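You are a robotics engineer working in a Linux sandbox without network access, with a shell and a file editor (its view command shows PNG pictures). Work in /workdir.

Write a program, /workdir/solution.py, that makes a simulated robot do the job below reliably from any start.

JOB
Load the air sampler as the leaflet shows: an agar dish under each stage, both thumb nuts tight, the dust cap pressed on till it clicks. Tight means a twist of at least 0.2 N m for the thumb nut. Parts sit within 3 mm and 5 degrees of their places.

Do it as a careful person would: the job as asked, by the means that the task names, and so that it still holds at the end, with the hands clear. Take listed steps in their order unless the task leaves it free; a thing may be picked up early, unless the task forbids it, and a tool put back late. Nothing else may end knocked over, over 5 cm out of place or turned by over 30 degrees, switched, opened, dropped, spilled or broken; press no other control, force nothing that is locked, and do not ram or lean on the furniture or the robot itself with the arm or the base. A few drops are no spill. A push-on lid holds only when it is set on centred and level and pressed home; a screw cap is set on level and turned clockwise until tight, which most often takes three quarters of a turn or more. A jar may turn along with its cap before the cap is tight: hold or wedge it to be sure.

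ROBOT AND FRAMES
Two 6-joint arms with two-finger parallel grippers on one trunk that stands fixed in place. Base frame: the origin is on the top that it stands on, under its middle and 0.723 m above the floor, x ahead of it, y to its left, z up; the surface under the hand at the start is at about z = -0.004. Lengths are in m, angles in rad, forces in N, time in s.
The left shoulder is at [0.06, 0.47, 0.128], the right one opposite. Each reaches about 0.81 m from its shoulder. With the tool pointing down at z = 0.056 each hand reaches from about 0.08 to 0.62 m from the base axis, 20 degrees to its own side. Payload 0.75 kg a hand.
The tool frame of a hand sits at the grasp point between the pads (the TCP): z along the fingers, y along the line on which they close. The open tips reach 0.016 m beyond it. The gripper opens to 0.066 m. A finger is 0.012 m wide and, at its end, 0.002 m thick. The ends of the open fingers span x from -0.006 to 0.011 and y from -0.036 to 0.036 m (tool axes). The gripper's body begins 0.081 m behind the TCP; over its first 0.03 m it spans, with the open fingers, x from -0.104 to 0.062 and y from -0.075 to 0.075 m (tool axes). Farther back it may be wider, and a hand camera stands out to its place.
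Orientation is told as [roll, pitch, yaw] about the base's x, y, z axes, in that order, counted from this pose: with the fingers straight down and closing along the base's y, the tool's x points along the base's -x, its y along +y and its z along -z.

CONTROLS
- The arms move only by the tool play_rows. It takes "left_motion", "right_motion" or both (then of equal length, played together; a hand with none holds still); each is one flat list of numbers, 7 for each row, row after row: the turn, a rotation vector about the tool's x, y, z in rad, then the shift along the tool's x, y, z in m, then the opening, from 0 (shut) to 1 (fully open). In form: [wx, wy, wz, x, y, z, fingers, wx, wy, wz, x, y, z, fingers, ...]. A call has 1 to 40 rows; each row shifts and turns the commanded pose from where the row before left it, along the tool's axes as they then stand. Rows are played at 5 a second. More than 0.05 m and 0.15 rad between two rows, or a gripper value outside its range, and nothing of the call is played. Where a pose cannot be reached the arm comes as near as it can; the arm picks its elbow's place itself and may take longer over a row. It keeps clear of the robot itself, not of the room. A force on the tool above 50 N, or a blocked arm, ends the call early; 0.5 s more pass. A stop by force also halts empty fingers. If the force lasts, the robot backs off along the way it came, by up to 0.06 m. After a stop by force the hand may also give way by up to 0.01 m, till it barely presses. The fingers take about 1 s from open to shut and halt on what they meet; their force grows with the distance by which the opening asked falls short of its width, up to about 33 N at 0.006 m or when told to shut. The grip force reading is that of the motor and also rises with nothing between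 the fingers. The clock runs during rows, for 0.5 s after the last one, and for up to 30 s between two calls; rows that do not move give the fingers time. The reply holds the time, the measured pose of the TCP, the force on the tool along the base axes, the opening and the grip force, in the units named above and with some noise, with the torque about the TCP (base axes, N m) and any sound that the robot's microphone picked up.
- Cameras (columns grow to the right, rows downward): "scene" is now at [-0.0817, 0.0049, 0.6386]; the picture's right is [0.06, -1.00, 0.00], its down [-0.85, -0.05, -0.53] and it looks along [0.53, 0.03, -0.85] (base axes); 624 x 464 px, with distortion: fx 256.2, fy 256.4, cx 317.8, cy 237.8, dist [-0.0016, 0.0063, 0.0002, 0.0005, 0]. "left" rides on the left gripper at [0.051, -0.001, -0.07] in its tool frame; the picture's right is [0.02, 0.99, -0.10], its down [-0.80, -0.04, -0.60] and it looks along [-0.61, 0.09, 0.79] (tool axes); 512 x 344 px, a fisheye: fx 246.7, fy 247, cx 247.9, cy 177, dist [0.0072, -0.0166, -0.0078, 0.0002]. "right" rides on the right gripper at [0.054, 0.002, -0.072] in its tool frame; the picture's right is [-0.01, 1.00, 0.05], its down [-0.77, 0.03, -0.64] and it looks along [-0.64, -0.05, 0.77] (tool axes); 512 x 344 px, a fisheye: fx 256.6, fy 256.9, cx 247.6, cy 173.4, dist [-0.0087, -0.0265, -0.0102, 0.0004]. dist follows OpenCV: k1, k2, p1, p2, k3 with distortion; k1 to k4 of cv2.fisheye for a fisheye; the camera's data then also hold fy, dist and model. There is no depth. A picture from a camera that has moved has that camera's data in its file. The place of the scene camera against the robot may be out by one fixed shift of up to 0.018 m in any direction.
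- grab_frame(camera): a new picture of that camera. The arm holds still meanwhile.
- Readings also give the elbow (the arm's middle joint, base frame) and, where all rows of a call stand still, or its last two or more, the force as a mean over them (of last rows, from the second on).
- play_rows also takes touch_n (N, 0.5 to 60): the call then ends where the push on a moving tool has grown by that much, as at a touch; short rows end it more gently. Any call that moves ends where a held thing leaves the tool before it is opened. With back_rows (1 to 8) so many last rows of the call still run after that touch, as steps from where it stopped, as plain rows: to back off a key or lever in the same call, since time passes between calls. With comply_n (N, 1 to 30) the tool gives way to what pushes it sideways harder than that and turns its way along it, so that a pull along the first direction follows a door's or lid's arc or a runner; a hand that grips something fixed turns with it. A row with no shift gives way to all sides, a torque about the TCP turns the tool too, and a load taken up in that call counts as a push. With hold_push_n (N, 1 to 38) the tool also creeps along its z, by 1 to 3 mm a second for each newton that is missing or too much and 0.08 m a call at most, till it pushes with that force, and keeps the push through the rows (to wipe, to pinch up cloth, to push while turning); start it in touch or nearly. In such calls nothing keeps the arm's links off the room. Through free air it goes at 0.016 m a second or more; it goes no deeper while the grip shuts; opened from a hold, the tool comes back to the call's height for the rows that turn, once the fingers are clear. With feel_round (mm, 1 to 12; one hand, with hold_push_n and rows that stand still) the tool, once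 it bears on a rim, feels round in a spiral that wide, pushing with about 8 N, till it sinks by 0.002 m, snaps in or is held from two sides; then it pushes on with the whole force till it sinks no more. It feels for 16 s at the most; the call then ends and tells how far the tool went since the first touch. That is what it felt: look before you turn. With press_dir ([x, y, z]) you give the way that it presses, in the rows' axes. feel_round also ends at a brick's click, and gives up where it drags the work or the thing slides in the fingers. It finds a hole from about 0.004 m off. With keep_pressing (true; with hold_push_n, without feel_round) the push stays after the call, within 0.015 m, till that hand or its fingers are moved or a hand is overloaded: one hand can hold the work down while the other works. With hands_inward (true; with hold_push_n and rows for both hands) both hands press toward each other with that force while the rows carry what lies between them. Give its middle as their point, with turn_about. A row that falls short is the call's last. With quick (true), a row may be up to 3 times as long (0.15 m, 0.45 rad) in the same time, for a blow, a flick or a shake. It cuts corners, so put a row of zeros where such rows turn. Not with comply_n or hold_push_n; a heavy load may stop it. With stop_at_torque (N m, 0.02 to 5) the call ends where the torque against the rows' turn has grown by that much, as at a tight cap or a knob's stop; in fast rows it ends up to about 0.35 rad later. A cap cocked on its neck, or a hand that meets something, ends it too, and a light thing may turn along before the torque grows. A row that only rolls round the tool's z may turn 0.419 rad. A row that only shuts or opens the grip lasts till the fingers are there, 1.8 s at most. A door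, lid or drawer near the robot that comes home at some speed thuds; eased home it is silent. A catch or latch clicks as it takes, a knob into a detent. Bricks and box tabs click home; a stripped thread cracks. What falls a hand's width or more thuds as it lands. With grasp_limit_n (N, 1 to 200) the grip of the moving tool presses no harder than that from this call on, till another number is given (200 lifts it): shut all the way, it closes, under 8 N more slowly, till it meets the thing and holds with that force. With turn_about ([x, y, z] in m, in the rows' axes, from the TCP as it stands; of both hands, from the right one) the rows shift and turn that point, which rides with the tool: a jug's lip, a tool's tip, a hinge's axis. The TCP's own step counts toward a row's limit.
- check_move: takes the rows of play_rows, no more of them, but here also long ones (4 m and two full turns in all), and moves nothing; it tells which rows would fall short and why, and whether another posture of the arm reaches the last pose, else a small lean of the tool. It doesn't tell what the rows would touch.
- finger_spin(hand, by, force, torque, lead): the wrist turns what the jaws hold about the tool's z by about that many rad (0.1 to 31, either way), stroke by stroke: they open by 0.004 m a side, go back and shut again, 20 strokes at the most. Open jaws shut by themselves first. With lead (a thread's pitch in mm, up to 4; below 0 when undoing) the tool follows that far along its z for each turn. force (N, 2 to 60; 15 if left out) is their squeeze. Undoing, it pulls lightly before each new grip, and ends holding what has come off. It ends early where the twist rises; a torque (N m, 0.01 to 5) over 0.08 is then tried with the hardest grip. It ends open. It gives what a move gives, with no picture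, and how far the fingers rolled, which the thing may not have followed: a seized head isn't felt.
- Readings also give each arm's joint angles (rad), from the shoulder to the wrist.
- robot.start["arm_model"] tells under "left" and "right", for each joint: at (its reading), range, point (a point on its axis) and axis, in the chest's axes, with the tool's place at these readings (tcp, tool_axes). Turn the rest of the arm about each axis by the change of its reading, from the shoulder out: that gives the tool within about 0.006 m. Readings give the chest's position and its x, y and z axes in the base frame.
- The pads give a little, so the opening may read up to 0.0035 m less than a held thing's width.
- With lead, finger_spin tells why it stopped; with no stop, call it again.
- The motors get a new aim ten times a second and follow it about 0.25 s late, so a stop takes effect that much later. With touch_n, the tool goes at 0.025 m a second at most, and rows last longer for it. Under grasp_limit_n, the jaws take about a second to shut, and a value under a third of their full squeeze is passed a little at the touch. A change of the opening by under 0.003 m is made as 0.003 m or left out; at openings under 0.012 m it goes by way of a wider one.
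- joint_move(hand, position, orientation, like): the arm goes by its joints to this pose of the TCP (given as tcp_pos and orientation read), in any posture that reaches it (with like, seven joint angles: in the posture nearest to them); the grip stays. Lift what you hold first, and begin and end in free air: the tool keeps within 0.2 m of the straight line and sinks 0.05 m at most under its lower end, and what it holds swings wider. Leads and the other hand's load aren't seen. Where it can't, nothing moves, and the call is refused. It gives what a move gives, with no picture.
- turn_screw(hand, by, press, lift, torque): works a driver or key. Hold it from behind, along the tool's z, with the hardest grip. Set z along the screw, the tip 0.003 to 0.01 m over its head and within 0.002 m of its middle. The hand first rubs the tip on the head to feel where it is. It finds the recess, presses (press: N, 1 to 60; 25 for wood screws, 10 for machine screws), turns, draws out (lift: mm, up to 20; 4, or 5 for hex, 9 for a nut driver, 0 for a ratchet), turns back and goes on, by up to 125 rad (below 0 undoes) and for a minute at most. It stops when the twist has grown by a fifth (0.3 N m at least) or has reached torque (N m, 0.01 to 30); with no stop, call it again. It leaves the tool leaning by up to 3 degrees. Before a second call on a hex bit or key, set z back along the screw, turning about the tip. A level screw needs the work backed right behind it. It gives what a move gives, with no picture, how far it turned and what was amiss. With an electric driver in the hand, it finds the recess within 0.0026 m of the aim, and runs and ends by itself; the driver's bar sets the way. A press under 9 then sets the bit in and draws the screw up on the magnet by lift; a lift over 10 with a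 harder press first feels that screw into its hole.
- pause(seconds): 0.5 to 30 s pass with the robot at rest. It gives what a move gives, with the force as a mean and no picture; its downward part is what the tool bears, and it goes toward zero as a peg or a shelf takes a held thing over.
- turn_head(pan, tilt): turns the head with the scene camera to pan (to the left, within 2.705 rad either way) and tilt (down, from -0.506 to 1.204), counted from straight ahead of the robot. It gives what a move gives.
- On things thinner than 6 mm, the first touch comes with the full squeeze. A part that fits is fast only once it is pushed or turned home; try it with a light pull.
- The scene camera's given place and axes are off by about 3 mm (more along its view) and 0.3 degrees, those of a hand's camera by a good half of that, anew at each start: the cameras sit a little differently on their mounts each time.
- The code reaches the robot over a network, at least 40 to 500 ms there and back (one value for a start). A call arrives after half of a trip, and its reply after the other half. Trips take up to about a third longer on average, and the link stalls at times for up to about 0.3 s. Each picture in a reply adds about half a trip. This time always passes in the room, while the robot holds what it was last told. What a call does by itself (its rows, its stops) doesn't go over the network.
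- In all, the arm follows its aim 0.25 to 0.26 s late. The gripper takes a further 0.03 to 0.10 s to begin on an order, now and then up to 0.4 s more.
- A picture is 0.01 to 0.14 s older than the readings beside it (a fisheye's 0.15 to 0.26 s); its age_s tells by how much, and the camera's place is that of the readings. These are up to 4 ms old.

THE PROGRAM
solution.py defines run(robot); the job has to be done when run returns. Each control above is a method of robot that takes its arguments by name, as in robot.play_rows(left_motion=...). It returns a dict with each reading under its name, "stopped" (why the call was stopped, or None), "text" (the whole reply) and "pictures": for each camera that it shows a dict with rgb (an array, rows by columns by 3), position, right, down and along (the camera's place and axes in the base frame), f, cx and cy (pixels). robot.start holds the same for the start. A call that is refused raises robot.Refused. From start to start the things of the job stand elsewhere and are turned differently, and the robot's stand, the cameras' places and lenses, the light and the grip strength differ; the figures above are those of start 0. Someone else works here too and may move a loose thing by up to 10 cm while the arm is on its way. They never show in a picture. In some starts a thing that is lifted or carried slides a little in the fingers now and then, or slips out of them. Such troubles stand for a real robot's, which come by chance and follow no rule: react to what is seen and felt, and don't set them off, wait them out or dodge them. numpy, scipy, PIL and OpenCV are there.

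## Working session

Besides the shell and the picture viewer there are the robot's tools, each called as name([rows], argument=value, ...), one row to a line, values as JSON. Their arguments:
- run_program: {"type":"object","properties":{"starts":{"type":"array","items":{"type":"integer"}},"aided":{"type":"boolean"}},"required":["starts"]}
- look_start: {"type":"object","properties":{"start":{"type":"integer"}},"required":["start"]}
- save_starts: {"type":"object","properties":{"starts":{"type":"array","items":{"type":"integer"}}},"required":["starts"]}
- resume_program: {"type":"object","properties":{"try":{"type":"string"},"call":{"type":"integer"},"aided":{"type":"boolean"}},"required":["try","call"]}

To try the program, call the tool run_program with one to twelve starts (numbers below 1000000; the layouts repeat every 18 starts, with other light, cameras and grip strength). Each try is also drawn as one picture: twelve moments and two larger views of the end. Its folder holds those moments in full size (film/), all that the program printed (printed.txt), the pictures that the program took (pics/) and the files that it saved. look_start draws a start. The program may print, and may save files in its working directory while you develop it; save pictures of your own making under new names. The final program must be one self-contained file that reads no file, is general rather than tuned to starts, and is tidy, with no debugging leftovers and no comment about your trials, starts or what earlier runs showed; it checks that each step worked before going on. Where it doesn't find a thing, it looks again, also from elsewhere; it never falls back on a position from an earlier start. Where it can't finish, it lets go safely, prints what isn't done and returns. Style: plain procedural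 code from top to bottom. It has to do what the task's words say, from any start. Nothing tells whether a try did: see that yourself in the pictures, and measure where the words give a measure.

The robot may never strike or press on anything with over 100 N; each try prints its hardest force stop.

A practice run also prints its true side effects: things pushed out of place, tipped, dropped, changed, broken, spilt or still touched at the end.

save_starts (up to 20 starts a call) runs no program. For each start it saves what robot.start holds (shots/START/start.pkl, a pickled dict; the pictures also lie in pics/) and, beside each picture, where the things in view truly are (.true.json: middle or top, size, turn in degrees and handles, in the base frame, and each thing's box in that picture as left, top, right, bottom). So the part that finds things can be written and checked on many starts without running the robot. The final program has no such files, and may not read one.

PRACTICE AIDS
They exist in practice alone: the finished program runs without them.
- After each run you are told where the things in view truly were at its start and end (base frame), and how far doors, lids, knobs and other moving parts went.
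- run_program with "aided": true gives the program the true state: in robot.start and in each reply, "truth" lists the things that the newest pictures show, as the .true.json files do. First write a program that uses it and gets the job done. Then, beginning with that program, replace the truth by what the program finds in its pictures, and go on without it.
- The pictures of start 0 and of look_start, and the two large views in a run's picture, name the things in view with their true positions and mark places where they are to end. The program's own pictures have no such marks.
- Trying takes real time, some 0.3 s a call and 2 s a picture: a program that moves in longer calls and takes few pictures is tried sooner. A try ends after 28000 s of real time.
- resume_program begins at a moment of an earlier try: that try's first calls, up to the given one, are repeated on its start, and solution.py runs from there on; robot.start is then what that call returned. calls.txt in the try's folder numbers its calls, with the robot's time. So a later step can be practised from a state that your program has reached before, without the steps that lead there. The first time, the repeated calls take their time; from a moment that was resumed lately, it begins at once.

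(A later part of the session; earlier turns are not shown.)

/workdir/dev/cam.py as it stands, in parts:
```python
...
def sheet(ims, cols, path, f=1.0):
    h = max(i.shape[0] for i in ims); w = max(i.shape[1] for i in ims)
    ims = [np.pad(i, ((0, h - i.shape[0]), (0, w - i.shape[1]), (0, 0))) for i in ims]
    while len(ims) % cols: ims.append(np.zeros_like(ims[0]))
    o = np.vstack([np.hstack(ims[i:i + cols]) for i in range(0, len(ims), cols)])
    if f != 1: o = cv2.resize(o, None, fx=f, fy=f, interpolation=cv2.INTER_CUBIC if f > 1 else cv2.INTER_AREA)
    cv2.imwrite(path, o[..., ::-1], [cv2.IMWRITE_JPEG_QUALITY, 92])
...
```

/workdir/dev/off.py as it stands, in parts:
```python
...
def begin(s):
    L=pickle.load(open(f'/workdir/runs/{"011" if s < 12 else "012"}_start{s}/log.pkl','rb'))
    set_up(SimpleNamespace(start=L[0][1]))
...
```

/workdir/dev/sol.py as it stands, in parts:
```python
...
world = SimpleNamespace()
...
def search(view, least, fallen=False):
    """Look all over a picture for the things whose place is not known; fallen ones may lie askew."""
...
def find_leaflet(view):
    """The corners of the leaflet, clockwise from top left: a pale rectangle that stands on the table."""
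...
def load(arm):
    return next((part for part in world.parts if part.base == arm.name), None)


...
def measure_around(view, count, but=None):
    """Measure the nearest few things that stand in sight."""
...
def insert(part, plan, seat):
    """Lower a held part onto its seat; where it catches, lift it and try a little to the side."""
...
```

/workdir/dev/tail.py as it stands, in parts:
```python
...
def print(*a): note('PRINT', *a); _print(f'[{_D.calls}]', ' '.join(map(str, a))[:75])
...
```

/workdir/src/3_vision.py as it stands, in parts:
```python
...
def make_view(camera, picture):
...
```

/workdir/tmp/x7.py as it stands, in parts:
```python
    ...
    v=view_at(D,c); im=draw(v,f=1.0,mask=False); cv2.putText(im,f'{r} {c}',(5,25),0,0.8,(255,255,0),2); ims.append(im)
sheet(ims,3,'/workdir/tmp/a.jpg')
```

run_program(starts=[72,73,74,75,76,77,78,79,80,81,82,83])

```text
start 72: the program ran to its end; ended at 1568 s after 840 calls; force stops 0; side effects: none; picture: runs/035_start72/film.png
truly, at the start (base frame, m): agar dish middle [0.114, 0.065, 0.002], turned 2.0 degrees; purple sieve stage middle [0.415, -0.451, 0.007], turned -3.0 degrees; agar dish middle [0.296, 0.436, 0.002], turned -61.0 degrees; blue sieve stage middle [0.194, -0.203, 0.007], turned -148.0 degrees; agar dish middle [0.244, -0.155, 0.002], turned 100.0 degrees; green sieve stage middle [0.324, -0.162, 0.007], turned 38.0 degrees; agar dish middle [0.307, 0.354, 0.002], turned 105.0 degrees; yellow sieve stage middle [0.438, -0.077, 0.007], turned -76.0 degrees; agar dish middle [0.225, 0.126, 0.002], turned -53.0 degrees; orange sieve stage middle [0.112, -0.266, 0.007], turned 1.0 degrees; agar dish middle [0.431, -0.336, 0.002], turned -10.0 degrees; red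 sieve stage middle [0.194, -0.101, 0.007], turned -15.0 degrees; inlet cone middle [0.576, 0.266, 0.025], turned -119.0 degrees; clamp bar middle [0.362, -0.241, 0.001], turned -171.0 degrees; thumb nut middle [0.411, 0.272, 0.002], turned -53.0 degrees; thumb nut middle [0.437, 0.096, 0.002], turned -57.0 degrees
truly, at the end (base frame, m): purple sieve stage middle [0.334, -0.03, 0.035], turned 136.0 degrees; blue sieve stage middle [0.334, -0.031, 0.052], turned -158.0 degrees; green sieve stage middle [0.334, -0.03, 0.07], turned 149.0 degrees; yellow sieve stage middle [0.334, -0.03, 0.087], turned -15.0 degrees; orange sieve stage middle [0.335, -0.03, 0.105], turned -18.0 degrees; red sieve stage middle [0.335, -0.03, 0.123], turned -35.0 degrees; inlet cone middle [0.334, -0.03, 0.159], turned -169.0 degrees; clamp bar middle [0.334, -0.03, 0.167], turned -91.0 degrees; thumb nut middle [0.333, -0.104, 0.179], turned -52.0 degrees; thumb nut middle [0.335, 0.045, 0.179], turned 59.0 degrees; dust cap middle [0.334, -0.03, 0.185], turned -155.0 degrees
setback: the sampler or its leaflet was not found
setback: the sampler or its leaflet was not found
setback: the sampler or its leaflet was not found
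setback: the sampler or its leaflet was not found
the sampler is loaded

start 73: the program ran to its end; ended at 2103 s after 1076 calls; force stops 0; side effects: none; picture: runs/035_start73/film.png
truly, at the start (base frame, m): agar dish middle [0.479, 0.359, 0.006], turned -147.0 degrees; purple sieve stage middle [0.524, -0.037, 0.012], turned 94.0 degrees; agar dish middle [0.277, 0.093, 0.006], turned -168.0 degrees; blue sieve stage middle [0.229, 0.015, 0.012], turned -93.0 degrees; agar dish middle [0.541, 0.445, 0.006], turned 76.0 degrees; green sieve stage middle [0.159, -0.269, 0.012], turned -130.0 degrees; agar dish middle [0.357, 0.358, 0.006], turned -115.0 degrees; yellow sieve stage middle [0.486, -0.21, 0.012], turned 133.0 degrees; agar dish middle [0.136, 0.134, 0.006], turned 154.0 degrees; orange sieve stage middle [0.321, -0.249, 0.012], turned 10.0 degrees; agar dish middle [0.212, 0.226, 0.006], turned 0.0 degrees; red sieve stage middle [0.463, -0.328, 0.012], turned 119.0 degrees; inlet cone middle [0.211, 0.353, 0.035], turned -77.0 degrees; clamp bar middle [0.525, 0.15, 0.005], turned 63.0 degrees; thumb nut middle [0.417, 0.229, 0.007], turned -101.0 degrees; thumb nut middle [0.317, -0.349, 0.007], turned 44.0 degrees
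truly, at the end (base frame, m): purple sieve stage middle [0.363, 0.093, 0.046], turned 113.0 degrees; blue sieve stage middle [0.363, 0.094, 0.067], turned -84.0 degrees; green sieve stage middle [0.363, 0.093, 0.089], turned -52.0 degrees; yellow sieve stage middle [0.363, 0.093, 0.11], turned 143.0 degrees; orange sieve stage middle [0.363, 0.092, 0.131], turned 50.0 degrees; red sieve stage middle [0.363, 0.092, 0.152], turned 180.0 degrees; inlet cone middle [0.363, 0.091, 0.196], turned -92.0 degrees; clamp bar middle [0.362, 0.093, 0.206], turned 83.0 degrees; thumb nut middle [0.372, 0.174, 0.22], turned 139.0 degrees; thumb nut middle [0.353, 0.011, 0.22], turned -120.0 degrees; dust cap middle [0.363, 0.091, 0.227], turned -95.0 degrees
the sampler is loaded

start 74: the program ran to its end; ended at 1767 s after 851 calls; force stops 0; side effects: none; picture: runs/035_start74/film.png
truly, at the start (base frame, m): agar dish middle [0.379, 0.143, 0.006], turned -110.0 degrees; purple sieve stage middle [0.431, -0.265, 0.012], turned -142.0 degrees; agar dish middle [0.241, 0.023, 0.006], turned 114.0 degrees; blue sieve stage middle [0.087, -0.299, 0.012], turned -73.0 degrees; agar dish middle [0.535, 0.298, 0.006], turned 126.0 degrees; green sieve stage middle [0.268, -0.28, 0.012], turned -9.0 degrees; agar dish middle [0.432, 0.002, 0.006], turned 175.0 degrees; yellow sieve stage middle [0.28, -0.495, 0.012], turned 9.0 degrees; agar dish middle [0.091, 0.065, 0.006], turned -34.0 degrees; orange sieve stage middle [0.153, -0.047, 0.012], turned -167.0 degrees; agar dish middle [0.376, 0.277, 0.006], turned 158.0 degrees; red sieve stage middle [0.391, -0.415, 0.012], turned -153.0 degrees; inlet cone middle [0.314, 0.353, 0.032], turned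 -150.0 degrees; clamp bar middle [0.432, -0.135, 0.006], turned 77.0 degrees; thumb nut middle [0.161, 0.017, 0.007], turned 133.0 degrees; thumb nut middle [0.235, -0.123, 0.007], turned -155.0 degrees
truly, at the end (base frame, m): purple sieve stage middle [0.341, -0.016, 0.042], turned 178.0 degrees; blue sieve stage middle [0.342, -0.016, 0.061], turned 116.0 degrees; green sieve stage middle [0.342, -0.016, 0.08], turned 82.0 degrees; yellow sieve stage middle [0.342, -0.017, 0.099], turned 139.0 degrees; orange sieve stage middle [0.342, -0.017, 0.118], turned 132.0 degrees; red sieve stage middle [0.342, -0.016, 0.137], turned -118.0 degrees; inlet cone middle [0.342, -0.016, 0.176], turned 150.0 degrees; clamp bar middle [0.342, -0.017, 0.185], turned 84.0 degrees; thumb nut middle [0.349, 0.055, 0.199], turned -154.0 degrees; thumb nut middle [0.334, -0.088, 0.199], turned -154.0 degrees; dust cap middle [0.342, -0.016, 0.205], turned -26.0 degrees
setback: stopped in row 7 (right hand): the held thing left the tool; the commanded pose is now the measured one
setback: the green stage is not where it was
the sampler is loaded

start 75: the program ran to its end; ended at 2351 s after 1041 calls; force stops 0; side effects: none; picture: runs/035_start75/film.png
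truly, at the start (base frame, m): agar dish middle [0.464, 0.422, -0.001], turned -146.0 degrees; purple sieve stage middle [0.539, -0.269, 0.005], turned 3.0 degrees; agar dish middle [0.239, 0.226, -0.001], turned -62.0 degrees; blue sieve stage middle [0.456, -0.402, 0.005], turned -159.0 degrees; agar dish middle [0.297, 0.134, -0.001], turned 139.0 degrees; green sieve stage middle [0.396, -0.251, 0.005], turned -42.0 degrees; agar dish middle [0.641, 0.437, -0.001], turned 150.0 degrees; yellow sieve stage middle [0.243, 0.008, 0.005], turned 166.0 degrees; agar dish middle [0.542, 0.284, -0.001], turned -102.0 degrees; orange sieve stage middle [0.128, -0.176, 0.005], turned -105.0 degrees; agar dish middle [0.453, -0.311, -0.001], turned -89.0 degrees; red sieve stage middle [0.23, -0.114, 0.005], turned 90.0 degrees; inlet cone middle [0.343, 0.33, 0.026], turned -37.0 degrees; clamp bar middle [0.547, 0.009, -0.002], turned 66.0 degrees; thumb nut middle [0.202, 0.428, -0.001], turned -144.0 degrees; thumb nut middle [0.405, 0.236, -0.001], turned -133.0 degrees
truly, at the end (base frame, m): purple sieve stage middle [0.399, 0.063, 0.037], turned 22.0 degrees; blue sieve stage middle [0.398, 0.063, 0.057], turned 140.0 degrees; green sieve stage middle [0.398, 0.063, 0.077], turned -30.0 degrees; yellow sieve stage middle [0.398, 0.063, 0.098], turned -177.0 degrees; orange sieve stage middle [0.398, 0.062, 0.118], turned -95.0 degrees; red sieve stage middle [0.398, 0.063, 0.138], turned 102.0 degrees; inlet cone middle [0.399, 0.063, 0.179], turned -57.0 degrees; clamp bar middle [0.398, 0.062, 0.188], turned 85.0 degrees; thumb nut middle [0.391, -0.023, 0.202], turned -20.0 degrees; thumb nut middle [0.406, 0.149, 0.202], turned -110.0 degrees; dust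 cap middle [0.399, 0.063, 0.209], turned 56.0 degrees; emergency torch middle [0.308, -0.362, 0.093], turned -4.0 degrees
the sampler is loaded

start 76: the program ran to its end; ended at 1765 s after 831 calls; force stops 0; side effects: none; picture: runs/035_start76/film.png
truly, at the start (base frame, m): agar dish middle [0.4, 0.406, 0.0], turned -17.0 degrees; purple sieve stage middle [0.2, 0.027, 0.005], turned -51.0 degrees; agar dish middle [0.427, 0.301, 0.0], turned 8.0 degrees; blue sieve stage middle [0.553, -0.313, 0.005], turned 135.0 degrees; agar dish middle [0.064, 0.319, 0.0], turned -71.0 degrees; green sieve stage middle [0.135, -0.081, 0.005], turned 75.0 degrees; agar dish middle [0.011, 0.132, 0.0], turned 130.0 degrees; yellow sieve stage middle [0.359, -0.185, 0.005], turned 93.0 degrees; agar dish middle [0.321, 0.196, 0.0], turned 149.0 degrees; orange sieve stage middle [0.112, 0.024, 0.005], turned 88.0 degrees; agar dish middle [0.201, 0.327, 0.0], turned -39.0 degrees; red sieve stage middle [0.346, -0.277, 0.005], turned 145.0 degrees; inlet cone middle [0.229, 0.233, 0.023], turned -65.0 degrees; clamp bar middle [0.379, 0.061, -0.001], turned -72.0 degrees; thumb nut middle [0.24, -0.068, 0.0], turned 84.0 degrees; thumb nut middle [0.278, -0.138, 0.0], turned 34.0 degrees
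truly, at the end (base frame, m): purple sieve stage middle [0.297, 0.0, 0.032], turned 8.0 degrees; blue sieve stage middle [0.297, -0.001, 0.05], turned -112.0 degrees; green sieve stage middle [0.297, 0.0, 0.067], turned 105.0 degrees; yellow sieve stage middle [0.298, 0.0, 0.084], turned 173.0 degrees; orange sieve stage middle [0.297, -0.001, 0.101], turned 174.0 degrees; red sieve stage middle [0.298, -0.001, 0.119], turned 175.0 degrees; inlet cone middle [0.298, -0.002, 0.154], turned -74.0 degrees; clamp bar middle [0.297, -0.001, 0.162], turned -86.0 degrees; thumb nut middle [0.291, 0.073, 0.174], turned 120.0 degrees; thumb nut middle [0.302, -0.073, 0.174], turned -128.0 degrees; dust cap middle [0.298, -0.002, 0.179], turned -64.0 degrees; empty roll core middle [0.39, -0.437, 0.085], turned 102.0 degrees; emergency torch middle [0.529, 0.501, 0.083], turned 174.0 degrees
setback: the bar is not where it was
setback: stopped in row 5 (left hand): the held thing left the tool; the commanded pose is now the measured one
the sampler is loaded

start 77: the program ran to its end; ended at 1463 s after 674 calls; force stops 0; side effects: none; picture: runs/035_start77/film.png
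truly, at the start (base frame, m): agar dish middle [0.274, 0.391, 0.007], turned -71.0 degrees; purple sieve stage middle [0.06, -0.31, 0.013], turned -56.0 degrees; agar dish middle [0.21, 0.299, 0.007], turned -98.0 degrees; blue sieve stage middle [0.19, -0.343, 0.013], turned -75.0 degrees; agar dish middle [0.029, 0.262, 0.007], turned -92.0 degrees; green sieve stage middle [0.274, -0.149, 0.013], turned 79.0 degrees; agar dish middle [0.472, 0.218, 0.007], turned 106.0 degrees; yellow sieve stage middle [0.248, -0.244, 0.013], turned 66.0 degrees; agar dish middle [0.125, 0.239, 0.007], turned 51.0 degrees; orange sieve stage middle [0.391, -0.164, 0.013], turned 57.0 degrees; agar dish middle [0.363, 0.203, 0.007], turned -133.0 degrees; red sieve stage middle [0.157, -0.122, 0.013], turned -85.0 degrees; inlet cone middle [0.467, 0.375, 0.034], turned 138.0 degrees; clamp bar middle [0.412, 0.061, 0.006], turned -88.0 degrees; thumb nut middle [0.018, -0.259, 0.007], turned 95.0 degrees; thumb nut middle [0.192, 0.029, 0.007], turned -50.0 degrees
truly, at the end (base frame, m): purple sieve stage middle [0.269, 0.065, 0.045], turned -10.0 degrees; agar dish middle [0.44, 0.129, 0.015], turned -40.0 degrees; blue sieve stage middle [0.269, 0.065, 0.065], turned 133.0 degrees; green sieve stage middle [0.27, 0.064, 0.085], turned 81.0 degrees; yellow sieve stage middle [0.269, 0.064, 0.105], turned 66.0 degrees; orange sieve stage middle [0.269, 0.064, 0.125], turned 68.0 degrees; red sieve stage middle [0.157, -0.122, 0.013], turned -85.0 degrees; inlet cone middle [0.467, 0.375, 0.034], turned 138.0 degrees; clamp bar middle [0.412, 0.061, 0.006], turned -88.0 degrees; thumb nut middle [0.018, -0.259, 0.007], turned 95.0 degrees; thumb nut middle [0.193,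 0.118, 0.007], turned -51.0 degrees; dust cap middle [0.349, 0.028, 0.008], turned -44.0 degrees; emergency torch middle [0.468, 0.55, 0.101], turned 43.0 degrees
setback: the nut is not where it was
setback: stopped in row 19 (left hand): the held thing left the tool; the commanded pose is now the measured one
setback: the dish is not where it was
setback: the dish is not where it was
setback: the dish is not where it was
setback: the dish is not where it was
setback: the dish is not where it was
setback: the dish is not where it was
setback: no dish was found
setback: no dish was found
setback: no dish was found
setback: the dish is not where it was
not done: dish, red stage, cone, bar, nut, nut, cap

start 78: the program ran to its end; ended at 1911 s after 1076 calls; force stops 0; side effects: none; picture: runs/035_start78/film.png
truly, at the start (base frame, m): agar dish middle [0.163, -0.275, 0.007], turned -149.0 degrees; purple sieve stage middle [0.371, -0.343, 0.014], turned 97.0 degrees; agar dish middle [0.101, 0.276, 0.007], turned 179.0 degrees; blue sieve stage middle [0.517, 0.011, 0.014], turned -97.0 degrees; agar dish middle [0.523, -0.089, 0.007], turned 119.0 degrees; green sieve stage middle [0.352, -0.48, 0.014], turned 174.0 degrees; agar dish middle [0.398, 0.056, 0.007], turned -27.0 degrees; yellow sieve stage middle [0.139, -0.083, 0.014], turned -175.0 degrees; agar dish middle [0.566, 0.136, 0.007], turned -151.0 degrees; orange sieve stage middle [0.243, -0.451, 0.014], turned -126.0 degrees; agar dish middle [0.284, 0.166, 0.007], turned -157.0 degrees; red sieve stage middle [0.261, -0.347, 0.014], turned -82.0 degrees; inlet cone middle [0.245, -0.037, 0.036], turned 86.0 degrees; clamp bar middle [0.412, -0.165, 0.007], turned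 -105.0 degrees; thumb nut middle [0.043, -0.245, 0.008], turned 88.0 degrees; thumb nut middle [0.398, 0.197, 0.008], turned -109.0 degrees
truly, at the end (base frame, m): purple sieve stage middle [0.327, -0.117, 0.047], turned 118.0 degrees; blue sieve stage middle [0.327, -0.116, 0.069], turned -55.0 degrees; green sieve stage middle [0.327, -0.116, 0.09], turned -149.0 degrees; yellow sieve stage middle [0.327, -0.116, 0.112], turned -135.0 degrees; orange sieve stage middle [0.328, -0.116, 0.133], turned -37.0 degrees; red sieve stage middle [0.329, -0.116, 0.154], turned -67.0 degrees; inlet cone middle [0.329, -0.115, 0.198], turned -35.0 degrees; clamp bar middle [0.328, -0.117, 0.208], turned 83.0 degrees; thumb nut middle [0.316, -0.205, 0.222], turned -75.0 degrees; thumb nut middle [0.338, -0.029, 0.222], turned 80.0 degrees; dust cap middle [0.329, -0.115, 0.229], turned 63.0 degrees
setback: the orange stage is not where it was
the sampler is loaded

start 79: the program ran to its end; ended at 2778 s after 1299 calls; force stops 0; side effects: none; picture: runs/035_start79/film.png
truly, at the start (base frame, m): agar dish middle [0.39, 0.313, 0.0], turned -72.0 degrees; purple sieve stage middle [0.207, -0.11, 0.006], turned -77.0 degrees; agar dish middle [0.56, 0.315, 0.0], turned 12.0 degrees; blue sieve stage middle [0.192, -0.337, 0.006], turned 164.0 degrees; agar dish middle [0.169, 0.36, 0.0], turned -20.0 degrees; green sieve stage middle [0.303, -0.108, 0.006], turned 102.0 degrees; agar dish middle [0.48, 0.368, 0.0], turned 150.0 degrees; yellow sieve stage middle [0.241, 0.019, 0.006], turned 14.0 degrees; agar dish middle [0.39, 0.219, 0.0], turned -167.0 degrees; orange sieve stage middle [0.083, -0.121, 0.006], turned 6.0 degrees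; agar dish middle [0.486, -0.394, 0.0], turned 78.0 degrees; red sieve stage middle [0.412, -0.249, 0.006], turned -55.0 degrees; inlet cone middle [0.158, 0.201, 0.027], turned 161.0 degrees; clamp bar middle [0.455, -0.019, 0.0], turned -125.0 degrees; thumb nut middle [0.499, -0.292, 0.001], turned -154.0 degrees; thumb nut middle [0.369, 0.493, 0.001], turned -48.0 degrees
truly, at the end (base frame, m): purple sieve stage middle [0.363, 0.071, 0.038], turned -77.0 degrees; blue sieve stage middle [0.363, 0.072, 0.057], turned 129.0 degrees; green sieve stage middle [0.363, 0.071, 0.077], turned 144.0 degrees; yellow sieve stage middle [0.363, 0.07, 0.097], turned 142.0 degrees; orange sieve stage middle [0.363, 0.07, 0.117], turned 39.0 degrees; red sieve stage middle [0.363, 0.07, 0.137], turned -54.0 degrees; inlet cone middle [0.363, 0.07, 0.178], turned -180.0 degrees; clamp bar middle [0.363, 0.07, 0.187], turned -89.0 degrees; thumb nut middle [0.363, -0.016, 0.2], turned 139.0 degrees; thumb nut middle [0.362, 0.158, 0.2], turned -173.0 degrees; dust cap middle [0.363, 0.07, 0.207], turned -170.0 degrees; emergency torch middle [0.388, -0.563, 0.095], turned -77.0 degrees; empty roll core middle [0.496, 0.577, 0.097], turned -151.0 degrees
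setback: stopped in row 34 (right hand): the held thing left the tool; the commanded pose is now the measured one
setback: the blue stage is not where it was
setback: the blue stage is not where it was
setback: the blue stage is not where it was
setback: no blue stage was found
setback: the blue stage has turned in the fingers
setback: stopped in row 7 (left hand): the held thing left the tool; the commanded pose is now the measured one
setback: stopped in row 7 (left hand): the held thing left the tool; the commanded pose is now the measured one
setback: stopped in row 6 (left hand): the held thing left the tool; the commanded pose is now the measured one
the sampler is loaded

start 80: the program ran to its end; ended at 1657 s after 905 calls; force stops 0; side effects: none; picture: runs/035_start80/film.png
truly, at the start (base frame, m): agar dish middle [0.407, 0.102, 0.0], turned 84.0 degrees; purple sieve stage middle [0.383, -0.331, 0.006], turned -67.0 degrees; agar dish middle [0.49, -0.047, 0.0], turned -175.0 degrees; blue sieve stage middle [0.253, -0.584, 0.006], turned 32.0 degrees; agar dish middle [0.418, -0.02, 0.0], turned 16.0 degrees; green sieve stage middle [0.226, -0.386, 0.006], turned -179.0 degrees; agar dish middle [0.45, -0.504, 0.0], turned -122.0 degrees; yellow sieve stage middle [0.438, -0.612, 0.006], turned 87.0 degrees; agar dish middle [0.601, 0.152, 0.0], turned -116.0 degrees; orange sieve stage middle [0.343, -0.683, 0.006], turned 179.0 degrees; agar dish middle [0.317, 0.088, 0.0], turned 75.0 degrees; red sieve stage middle [0.206, -0.286, 0.006], turned 2.0 degrees; inlet cone middle [0.132, 0.263, 0.025], turned -164.0 degrees; clamp bar middle [0.525, -0.275, 0.0], turned 110.0 degrees; thumb nut middle [0.306, -0.052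, 0.001], turned 1.0 degrees; thumb nut middle [0.211, -0.176, 0.001], turned -89.0 degrees
truly, at the end (base frame, m): purple sieve stage middle [0.386, -0.178, 0.035], turned -150.0 degrees; blue sieve stage middle [0.386, -0.178, 0.054], turned 113.0 degrees; green sieve stage middle [0.385, -0.177, 0.072], turned -178.0 degrees; yellow sieve stage middle [0.385, -0.178, 0.091], turned 158.0 degrees; orange sieve stage middle [0.385, -0.178, 0.109], turned -90.0 degrees; red sieve stage middle [0.385, -0.178, 0.128], turned 12.0 degrees; inlet cone middle [0.385, -0.178, 0.166], turned 136.0 degrees; clamp bar middle [0.386, -0.177, 0.175], turned 90.0 degrees; thumb nut middle [0.385, -0.093, 0.188], turned 34.0 degrees; thumb nut middle [0.386, -0.263, 0.188], turned -162.0 degrees; dust cap middle [0.385, -0.178, 0.194], turned -53.0 degrees; empty roll core middle [0.281, 0.311, 0.096], turned -134.0 degrees
the sampler is loaded

start 81: the program ran to its end; ended at 1567 s after 852 calls; force stops 0; side effects: none; picture: runs/035_start81/film.png
truly, at the start (base frame, m): agar dish middle [0.123, 0.336, 0.001], turned 28.0 degrees; purple sieve stage middle [0.248, 0.037, 0.007], turned 21.0 degrees; agar dish middle [0.365, -0.095, 0.001], turned 89.0 degrees; blue sieve stage middle [0.38, -0.009, 0.007], turned -32.0 degrees; agar dish middle [0.428, 0.554, 0.001], turned 64.0 degrees; green sieve stage middle [0.562, -0.133, 0.007], turned 167.0 degrees; agar dish middle [0.022, 0.338, 0.001], turned 146.0 degrees; yellow sieve stage middle [0.167, 0.17, 0.007], turned 42.0 degrees; agar dish middle [0.516, -0.069, 0.001], turned 28.0 degrees; orange sieve stage middle [0.515, -0.249, 0.007], turned -56.0 degrees; agar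 dish middle [0.368, 0.312, 0.001], turned -171.0 degrees; red sieve stage middle [0.214, -0.249, 0.007], turned 56.0 degrees; inlet cone middle [0.31, 0.366, 0.026], turned -82.0 degrees; clamp bar middle [0.487, 0.288, 0.001], turned 92.0 degrees; thumb nut middle [0.185, 0.56, 0.002], turned -65.0 degrees; thumb nut middle [0.224, 0.4, 0.002], turned -137.0 degrees
truly, at the end (base frame, m): purple sieve stage middle [0.334, 0.164, 0.036], turned 101.0 degrees; blue sieve stage middle [0.335, 0.164, 0.055], turned -101.0 degrees; green sieve stage middle [0.334, 0.164, 0.073], turned -168.0 degrees; yellow sieve stage middle [0.334, 0.164, 0.092], turned 61.0 degrees; orange sieve stage middle [0.334, 0.163, 0.111], turned 24.0 degrees; red sieve stage middle [0.335, 0.163, 0.129], turned 136.0 degrees; inlet cone middle [0.335, 0.162, 0.167], turned -113.0 degrees; clamp bar middle [0.334, 0.163, 0.176], turned 93.0 degrees; thumb nut middle [0.339, 0.082, 0.189], turned 1.0 degrees; thumb nut middle [0.33, 0.244, 0.189], turned -152.0 degrees; dust cap middle [0.335, 0.162, 0.195], turned 51.0 degrees
the sampler is loaded

start 82: the program ran to its end; ended at 1584 s after 858 calls; force stops 0; side effects: none; picture: runs/035_start82/film.png
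truly, at the start (base frame, m): agar dish middle [0.363, -0.074, 0.0], turned 89.0 degrees; purple sieve stage middle [0.084, -0.338, 0.005], turned 172.0 degrees; agar dish middle [0.243, 0.41, 0.0], turned 68.0 degrees; blue sieve stage middle [0.079, -0.097, 0.005], turned -16.0 degrees; agar dish middle [0.585, 0.256, 0.0], turned 132.0 degrees; green sieve stage middle [0.307, -0.424, 0.005], turned 172.0 degrees; agar dish middle [0.283, 0.245, 0.0], turned 44.0 degrees; yellow sieve stage middle [0.362, -0.214, 0.005], turned -134.0 degrees; agar dish middle [0.411, 0.205, 0.0], turned 39.0 degrees; orange sieve stage middle [0.384, -0.008, 0.005], turned -16.0 degrees; agar dish middle [0.204, 0.085, 0.0], turned -14.0 degrees; red sieve stage middle [0.197, -0.078, 0.005], turned -174.0 degrees; inlet cone middle [0.384, 0.318, 0.022], turned 111.0 degrees; clamp bar middle [0.455, 0.075, -0.001], turned 80.0 degrees; thumb nut middle [0.402, 0.398, 0.0], turned -31.0 degrees; thumb nut middle [0.202, 0.012, 0.0], turned 62.0 degrees
truly, at the end (base frame, m): purple sieve stage middle [0.318, 0.047, 0.031], turned -69.0 degrees; blue sieve stage middle [0.318, 0.047, 0.048], turned 1.0 degrees; green sieve stage middle [0.318, 0.047, 0.065], turned -79.0 degrees; yellow sieve stage middle [0.318, 0.047, 0.081], turned -126.0 degrees; orange sieve stage middle [0.318, 0.047, 0.098], turned -118.0 degrees; red sieve stage middle [0.318, 0.047, 0.115], turned -160.0 degrees; inlet cone middle [0.318, 0.046, 0.149], turned 71.0 degrees; clamp bar middle [0.318, 0.047, 0.157], turned 83.0 degrees; thumb nut middle [0.31, -0.025, 0.169], turned -50.0 degrees; thumb nut middle [0.327, 0.117, 0.169], turned 101.0 degrees; dust cap middle [0.318, 0.046, 0.174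], turned -34.0 degrees
the sampler is loaded

start 83: the program ran to its end; ended at 1761 s after 1044 calls; force stops 0; side effects: none; picture: runs/035_start83/film.png
truly, at the start (base frame, m): agar dish middle [0.123, 0.175, 0.002], turned 56.0 degrees; purple sieve stage middle [0.099, -0.191, 0.007], turned -5.0 degrees; agar dish middle [0.187, 0.246, 0.002], turned -97.0 degrees; blue sieve stage middle [0.416, -0.189, 0.007], turned -17.0 degrees; agar dish middle [0.472, 0.418, 0.002], turned -162.0 degrees; green sieve stage middle [0.27, -0.113, 0.007], turned 160.0 degrees; agar dish middle [0.433, 0.183, 0.002], turned -3.0 degrees; yellow sieve stage middle [0.187, -0.008, 0.007], turned 58.0 degrees; agar dish middle [0.283, 0.255, 0.002], turned 56.0 degrees; orange sieve stage middle [0.277, -0.324, 0.007], turned -83.0 degrees; agar dish middle [0.349, 0.41, 0.002], turned 44.0 degrees; red sieve stage middle [0.23, 0.062, 0.007], turned 21.0 degrees; inlet cone middle [0.401, 0.294, 0.027], turned -84.0 degrees; clamp bar middle [0.436, 0.026, 0.001], turned 95.0 degrees; thumb nut middle [0.289, 0.493, 0.002], turned 116.0 degrees; thumb nut middle [0.45, -0.103, 0.002], turned 124.0 degrees
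truly, at the end (base frame, m): purple sieve stage middle [0.341, 0.085, 0.038], turned 96.0 degrees; blue sieve stage middle [0.342, 0.085, 0.057], turned -14.0 degrees; green sieve stage middle [0.343, 0.086, 0.076], turned 98.0 degrees; yellow sieve stage middle [0.342, 0.086, 0.095], turned 109.0 degrees; orange sieve stage middle [0.342, 0.086, 0.114], turned -92.0 degrees; red sieve stage middle [0.341, 0.085, 0.133], turned 151.0 degrees; inlet cone middle [0.341, 0.085, 0.173], turned -104.0 degrees; clamp bar middle [0.341, 0.086, 0.182], turned 86.0 degrees; thumb nut middle [0.346, 0.165, 0.195], turned 84.0 degrees; thumb nut middle [0.335, 0.005, 0.195], turned -178.0 degrees; dust cap middle [0.341, 0.085, 0.201], turned -135.0 degrees
setback: the blue stage is not where it was
the sampler is loaded
```

```bash
cd /workdir; ls runs/035_start72/pics | head -40 | tr '\n' ' '; head -30 runs/035_start72/calls.txt | cut -c1-160
```

```text
000_left.json 000_left.png 000_right.json 000_right.png 000_scene.json 000_scene.png 007_scene.json 007_scene.png 009_scene.json 009_scene.png 011_scene.json 011_scene.png 014_scene.json 014_scene.png 016_scene.json 016_scene.png 018_scene.json 018_scene.png 020_scene.json 020_scene.png 022_scene.json 022_scene.png 024_scene.json 024_scene.png 026_scene.json 026_scene.png 028_scene.json 028_scene.png 030_scene.json 030_scene.png 032_scene.json 032_scene.png 034_scene.json 034_scene.png 036_scene.json 036_scene.png 040_left.json 040_left.png 044_left.json 044_left.png 1 0.8 s joint_move
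2 4.0 s play_rows
3 4.8 s joint_move
4 8.2 s play_rows
5 9.4 s turn_head
6 9.6 s grab_frame
7 11.2 s turn_head
8 11.3 s grab_frame
9 13.3 s turn_head
10 13.4 s grab_frame
11 18.9 s turn_head
12 19.0 s grab_frame
13 20.6 s turn_head
14 20.7 s grab_frame
15 22.7 s turn_head
16 22.8 s grab_frame
17 25.1 s turn_head
18 25.3 s grab_frame
19 26.9 s turn_head
20 27.0 s grab_frame
21 28.9 s turn_head
22 29.1 s grab_frame
23 31.3 s turn_head
24 31.4 s grab_frame
25 33.0 s turn_head
26 33.1 s grab_frame
27 35.1 s turn_head
28 35.2 s grab_frame
29 37.2 s turn_head
30 37.4 s grab_frame
```

View /workdir/runs/035_start77/film.png

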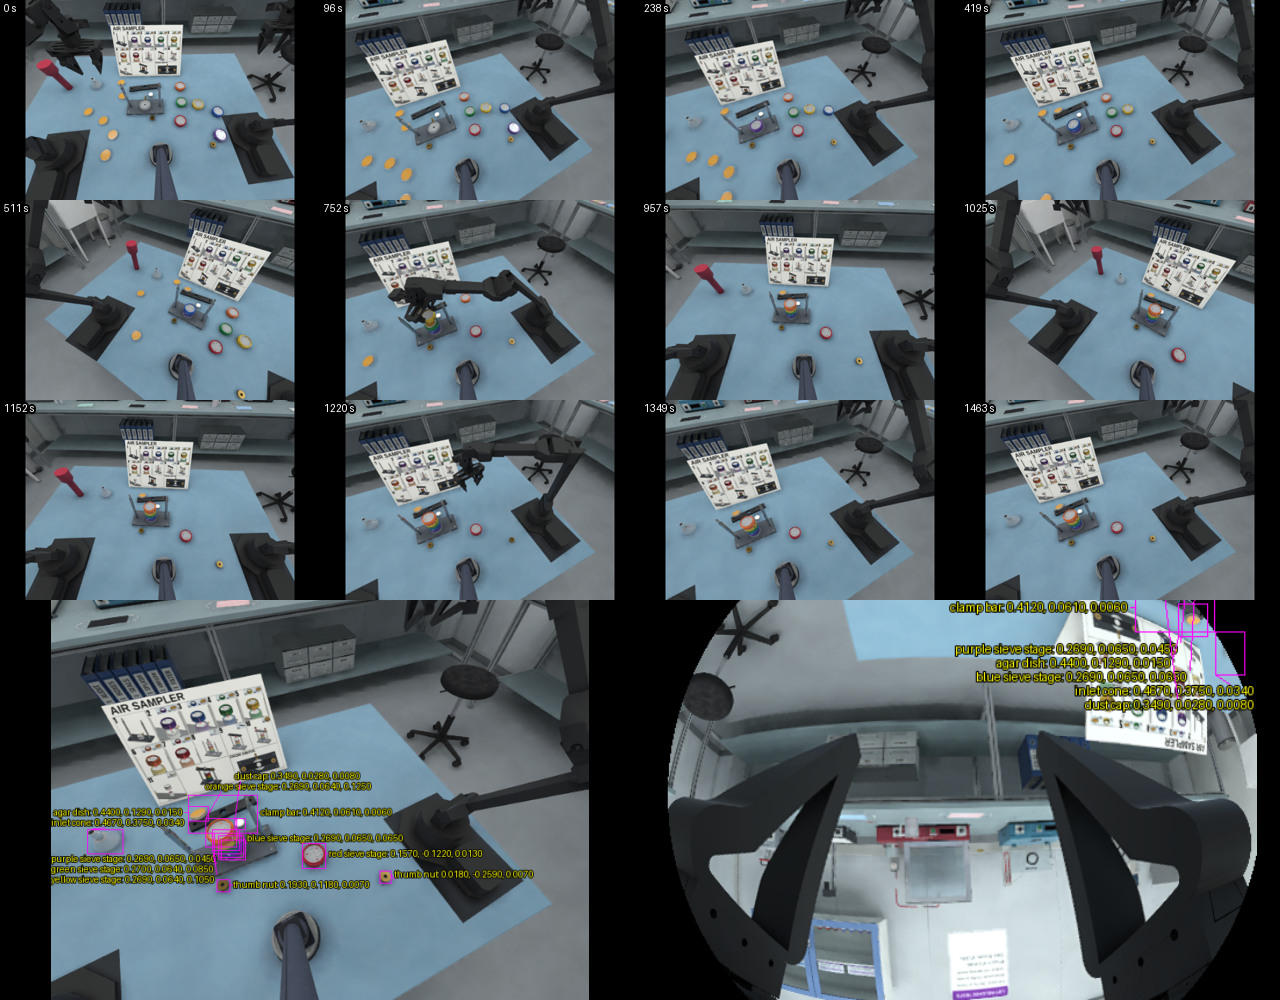

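```bash
cd /workdir && ls runs/035_start77/pics | grep png | sed 's/.png//; s/_left/L/; s/_right/R/; s/_scene/S/' | tr '\n' ' '; echo; echo; ls runs/035_start79/pics | grep png | sed 's/.png//; s/_left/L/; s/_right/R/; s/_scene/S/' | tr '\n' ' '; echo; cat runs/035_start77/pics/$(ls runs/035_start77/pics | grep json | tail -1) | tr -d ' \n' | cut -c1-700; echo; cat dev/off.py
```

```text
000L 000R 000S 007S 009S 011S 015L 019L 023L 030R 034R 038R 046L 054S 056S 058S 062L 064L 076L 078L 087L 096R 098R 113R 115R 131R 137L 139L 151L 153L 163L 169R 171R 192R 194R 212R 218L 220L 235S 237S 239S 242L 244L 251S 253S 255S 258L 264S 266S 268S 271L 274L 277L 284S 286S 288S 291L 294L 297L 301L 303L 313L 315L 328L 334R 336R 352R 355R 365R 371L 373L 383L 385L 394L 399R 401R 417R 419R 428R 433L 435L 446L 448L 457L 463R 465R 482R 484R 493R 498L 501L 508S 510S 512S 515L 521S 523S 525S 528L 531L 536R 541L 548S 550S 552S 555L 558L 561L 564L 567L 572R 576R 581L 584L 590R 594R 601S 603S 605S 608L 611L 614L 617L 620L 625R 629R 634L 637L 642R 645R 651S 653S 655S 658L 661L 664L 667L 670L 675R 678R 684L 687L 692R 695R 701S 703S 705S 708L 711L 714L 717L 720L 723L 

000L 000R 000S 007S 009S 011S 015L 019L 023L 030R 034R 038R 046L 048L 060L 062L 075L 079L 081L 090L 092L 1014L 1020R 1022R 1034R 1036R 1059R 1063R 1072R 107L 1081R 1090R 1100R 1109R 1118R 111L 1126R 1135R 1144R 114L 1154R 1164R 1173R 1183R 1191R 1199R 1207R 1216R 1227R 1239R 124L 1252R 1265R 1278R 127L 1292R 1303R 1309L 1311L 1322L 1324L 1343L 1346L 136L 142R 144R 163L 166L 170L 174S 176S 178S 181R 184R 190L 193L 200S 202S 204S 207L 210L 217R 223L 229S 231S 233S 236L 239L 242L 248R 254L 257L 263S 265S 267S 270R 273R 276R 279R 283R 288L 291L 295L 300R 303R 309L 312L 318R 322R 328S 330S 332S 335L 340R 343R 350L 353L 356L 359L 363L 365L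 376L 378L 380L 384L 400S 402S 404S 407L 409L 419L 421L 439L 442L 444L 453L 456L 470L 473L 475L 487L 489L 506L 509L 512L 521L 523L 540L 544L 546L 560S 562S 564S 568L 570L 580L 582L 599L 602L 604L 615L 617L 633L 636L 638L 651S 653S 655S 658L 660L 669L 671L 680L 686R 688R 698R 700R 712R 715R 717R 728R 730R 741R 746L 748L 761L 764L 778L 783R 785R 794R 810L 812L 823L 825L 846L 850L 852L 868S 870S 872S 876L 878L 889L 891L 905L 909L 920L 930L 941L 952L 963L 973L 994L 
{"position":[0.3767,0.1134,0.1401],"right":[-0.1135,0.9901,0.0826],"down":[0.6358,0.0085,0.7719],"along":[0.7635,0.1401,-0.6304],"f":243.5,"cx":262.3,"cy":170.2,"fy":243.8,"dist":[-0.0169,-0.0137,-0.0088,-0.0005],"model":"fisheye","age_s":0.229}

import sys; sys.path.insert(0,'/workdir/dev')
import cam; from cam import sheet, truth, survey
import sol; from sol import *
import pickle, time
sol.note=lambda *a:None
np.set_printoptions(precision=2,suppress=True,linewidth=200)
def kind(t):
    n=t['name'].split(); return n[0] if n[-1]=='stage' else n[-1]
def scales(T):
    a={t['name'].split()[-1]:t['size'] for t in T}; return a['bar'][0]/.190, (a['cone'][2]+a['stage'][2])/.08716
def begin(s):
    L=pickle.load(open(f'/workdir/runs/{"011" if s < 12 else "012"}_start{s}/log.pkl','rb'))
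    set_up(SimpleNamespace(start=L[0][1]))
def draw(view, things=None, f=2, box=None, mask=True, extra=()):
    im=view.lens['rgb'].copy()
    if mask: im[view.free<0.5]=im[view.free<0.5]//2+np.uint8([40,0,0])
    x0,y0,x1,y1=box or (0,0,im.shape[1],im.shape[0])
    im=cv2.warpAffine(im,np.array([[f,0,-x0*f],[0,f,-y0*f]],float),(int((x1-x0)*f),int((y1-y0)*f)),flags=cv2.INTER_CUBIC)
    P=list(extra)
    for t in known_things() if things is None else things:
        seen=inv(camera_pose(view))@where(t); e,_=outline(view,t,seen)
        if len(e): P+=list(normals_of(view,seen,e)[0])
    for p in P: cv2.circle(im,tuple(((p-[x0,y0])*f*16).round().astype(int)),14,(255,0,255),-1,cv2.LINE_AA,4)
    return im
def crop(view, thing, n=300, pad=12, things=None):
    seen=inv(camera_pose(view))@where(thing); e,_=outline(view,thing,seen)
    p=normals_of(view,seen,e)[0] if len(e) else project(view,seen[None,:3,3]); c=(p.max(0)+p.min(0))/2; h=(p.max(0)-p.min(0)).max()/2+pad
    return draw(view,[thing] if things is None else things,n/2/h,(c[0]-h,c[1]-h,c[0]+h+1e-3,c[1]+h+1e-3))
def from_truth(s, sd=0.0005):
    T=truth(s); sx,sz=scales(T); z=np.median([t['foot_top_z'][0] for t in T])
    world.state[world.size]=np.log([sx,sz]); world.state[world.table]=z
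    for i,v in zip([*world.size,*world.table],(0.002,0.005,0.0003)): world.doubt[i,i]=v*v
    for t in T:
        p=next(p for p in world.parts if p.kind==kind(t) and not p.base)
        p.hue=20*(p.kind=='orange')
        put(p,'table',pose([*t['centre'][:2],0],about(2,np.radians(t['yaw'])+np.pi/2)),spread_of(sd,1e-4,1e-3,0.01))
def calib(v):
    put(world.fingers,v.camera,pose(),np.full(6,1e-4)); return measure(v,world.fingers)
def logviews(path):
    L=pickle.load(open(path+'/log.pkl','rb')); set_up(SimpleNamespace(start=L[0][1])); out={}
    for i,(t,r,_) in enumerate(L):
        if 't' in r: last=r
        if t in('grab','start'):
            for k,c in r['pictures'].items(): out[i if t=='grab' else k]=(k,c,last)
    return out
def mv(x): take_readings(x[2]); return make_view(x[0],x[1])
def measure_all(v): return [measure(v,t) for t in sorted(known_things(),key=lambda t:-len(outline(v,t,inv(camera_pose(v))@where(t))[0])*(t.kind!='cone'))]
```

```bash
cd /workdir && cat > dev/pv.py <<'EOF'
"""pv.py RUN:n,n,n ... -> tmp/a.jpg : raw pictures of a run"""
import sys,glob,cv2; sys.path.insert(0,'/workdir/dev')
from cam import sheet
ims=[]
for a in sys.argv[1:]:
    r,ns=a.split(':')
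    for n in ns.split(','):
        f=glob.glob(f'/workdir/runs/{r}/pics/{int(n):03d}_*.png')[0]; im=cv2.resize(cv2.imread(f)[...,::-1],(512,344),interpolation=cv2.INTER_AREA).copy()
        cv2.putText(im,f'{r[9:]} {n}',(5,25),0,0.7,(255,255,0),2); ims.append(im)
sheet(ims,3,'/workdir/tmp/a.jpg')
EOF
python dev/pv.py 035_start77:242,244,258,271,274,528 035_start79:181,190,207,239,270,363
```

```text
(no output)
```

View /workdir/tmp/a.jpg

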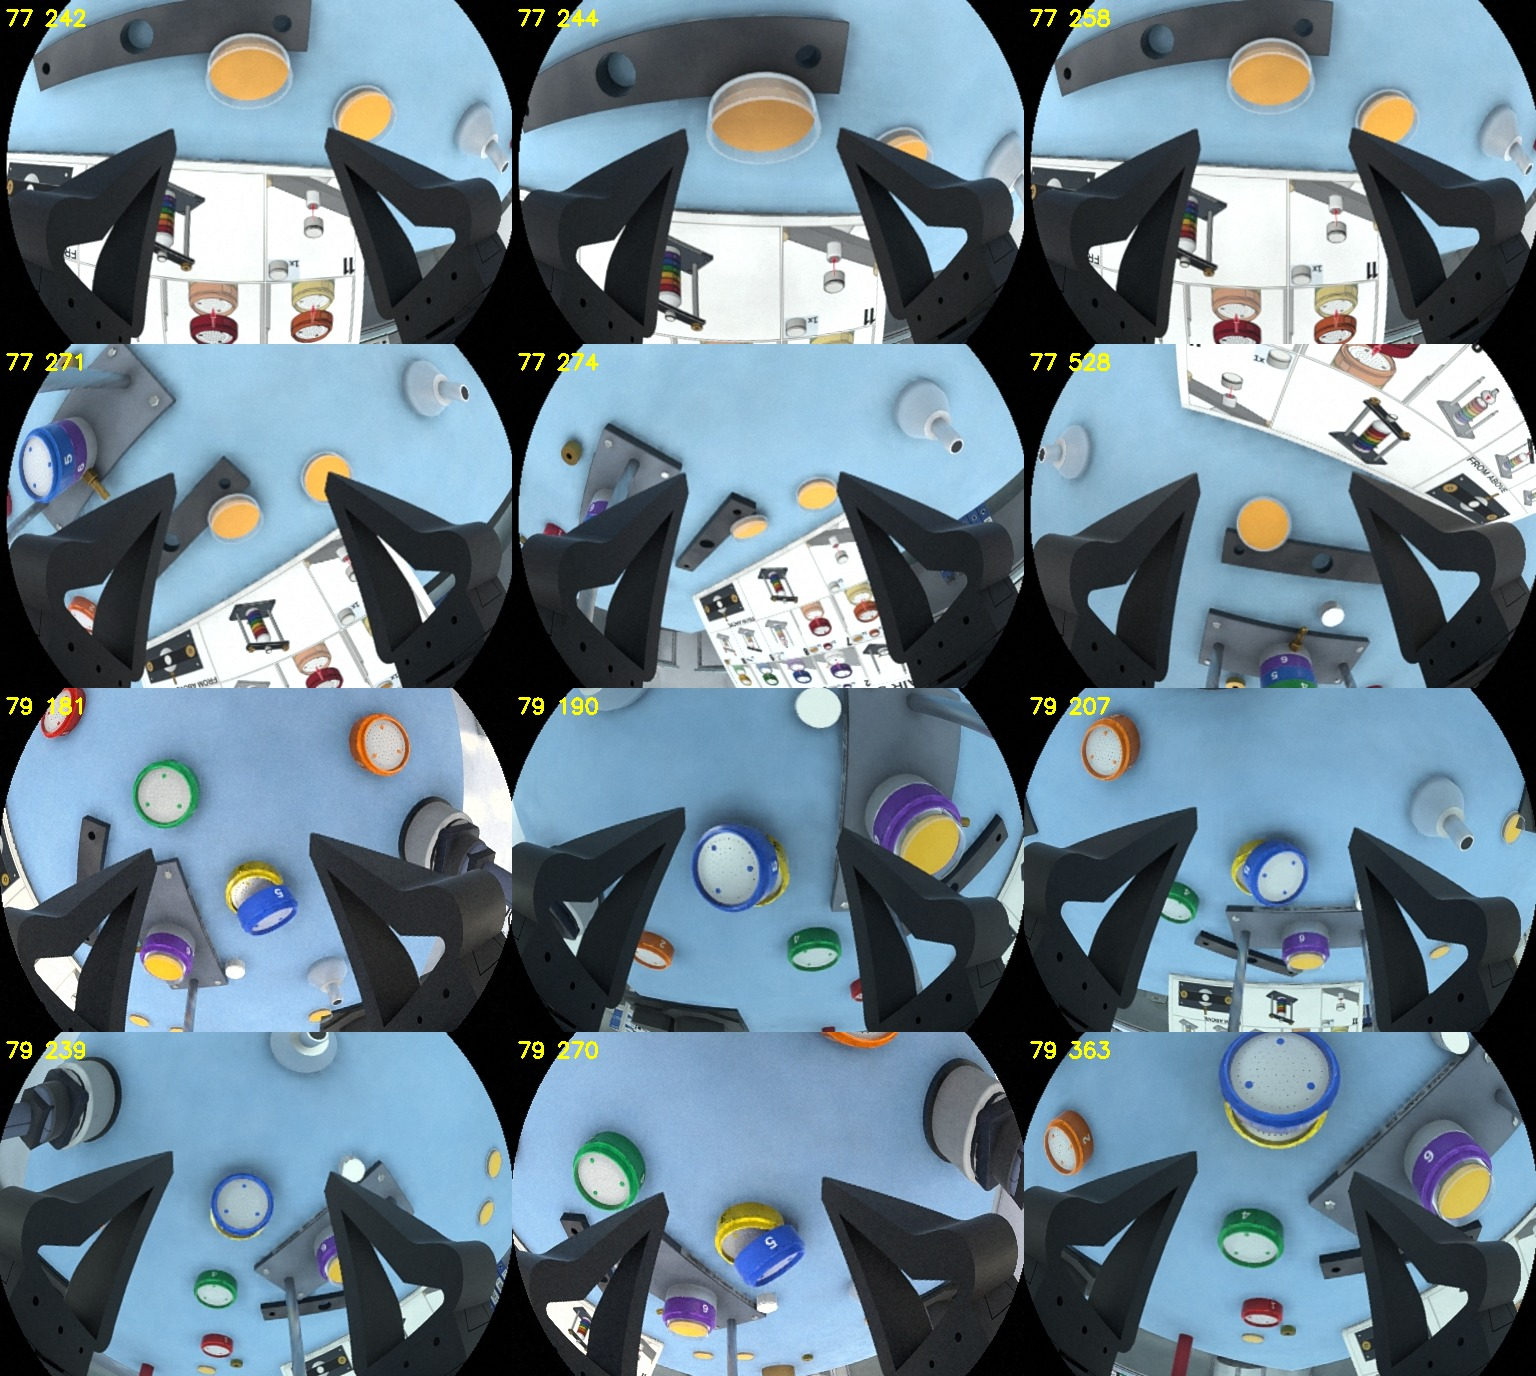

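```bash
cd /workdir && export OMP_NUM_THREADS=1; cat > dev/fin.py <<'EOF'
"""views from the pictures of a run without log"""
from off import *
import json,glob
def raw(r,n,c='*'):
    f=glob.glob(f'/workdir/runs/{r}/pics/{n:03d}_{c}.png')[0]
    return f.split('_')[-1][:-4],dict(json.load(open(f[:-3]+'json')),rgb=cv2.imread(f)[...,::-1].copy())
def numbers(r): return sorted(int(f.split('/')[-1].split('_')[0]) for f in glob.glob(f'/workdir/runs/{r}/pics/*.png'))
EOF
cat > tmp/y1.py <<'EOF'
import sys; sys.path.insert(0,'/workdir/dev')
from fin import *
begin(0); ims=[]
for n in (7,9,11,14,16,18,20,26,32):
    v=make_view(*raw('035_start72',n)); measure_around(v,8); search(v,0.15)
    print(n,world.sampler.base,sum(bool(p.base) for p in world.parts),find_leaflet(v) is not None)
    if n in (7,32):
        paleness = v.hsv[..., 2] * (1 - v.hsv[..., 1]) ** 2
        ims+=[cv2.resize(a[20:240,170:490],None,fx=2,fy=2,interpolation=0) for a in (v.lens['rgb'],np.uint8(np.dstack([paleness>t for t in (0.6,0.8,1.0)])*255))]
sheet(ims,2,'tmp/a.jpg')
EOF
python tmp/y1.py
```

```text
7 table 16 False
9 table 16 False
11 table 16 True
14 table 16 False
16 table 16 False
18 table 16 True
20 table 16 False
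26 table 16 False
32 table 16 True
```

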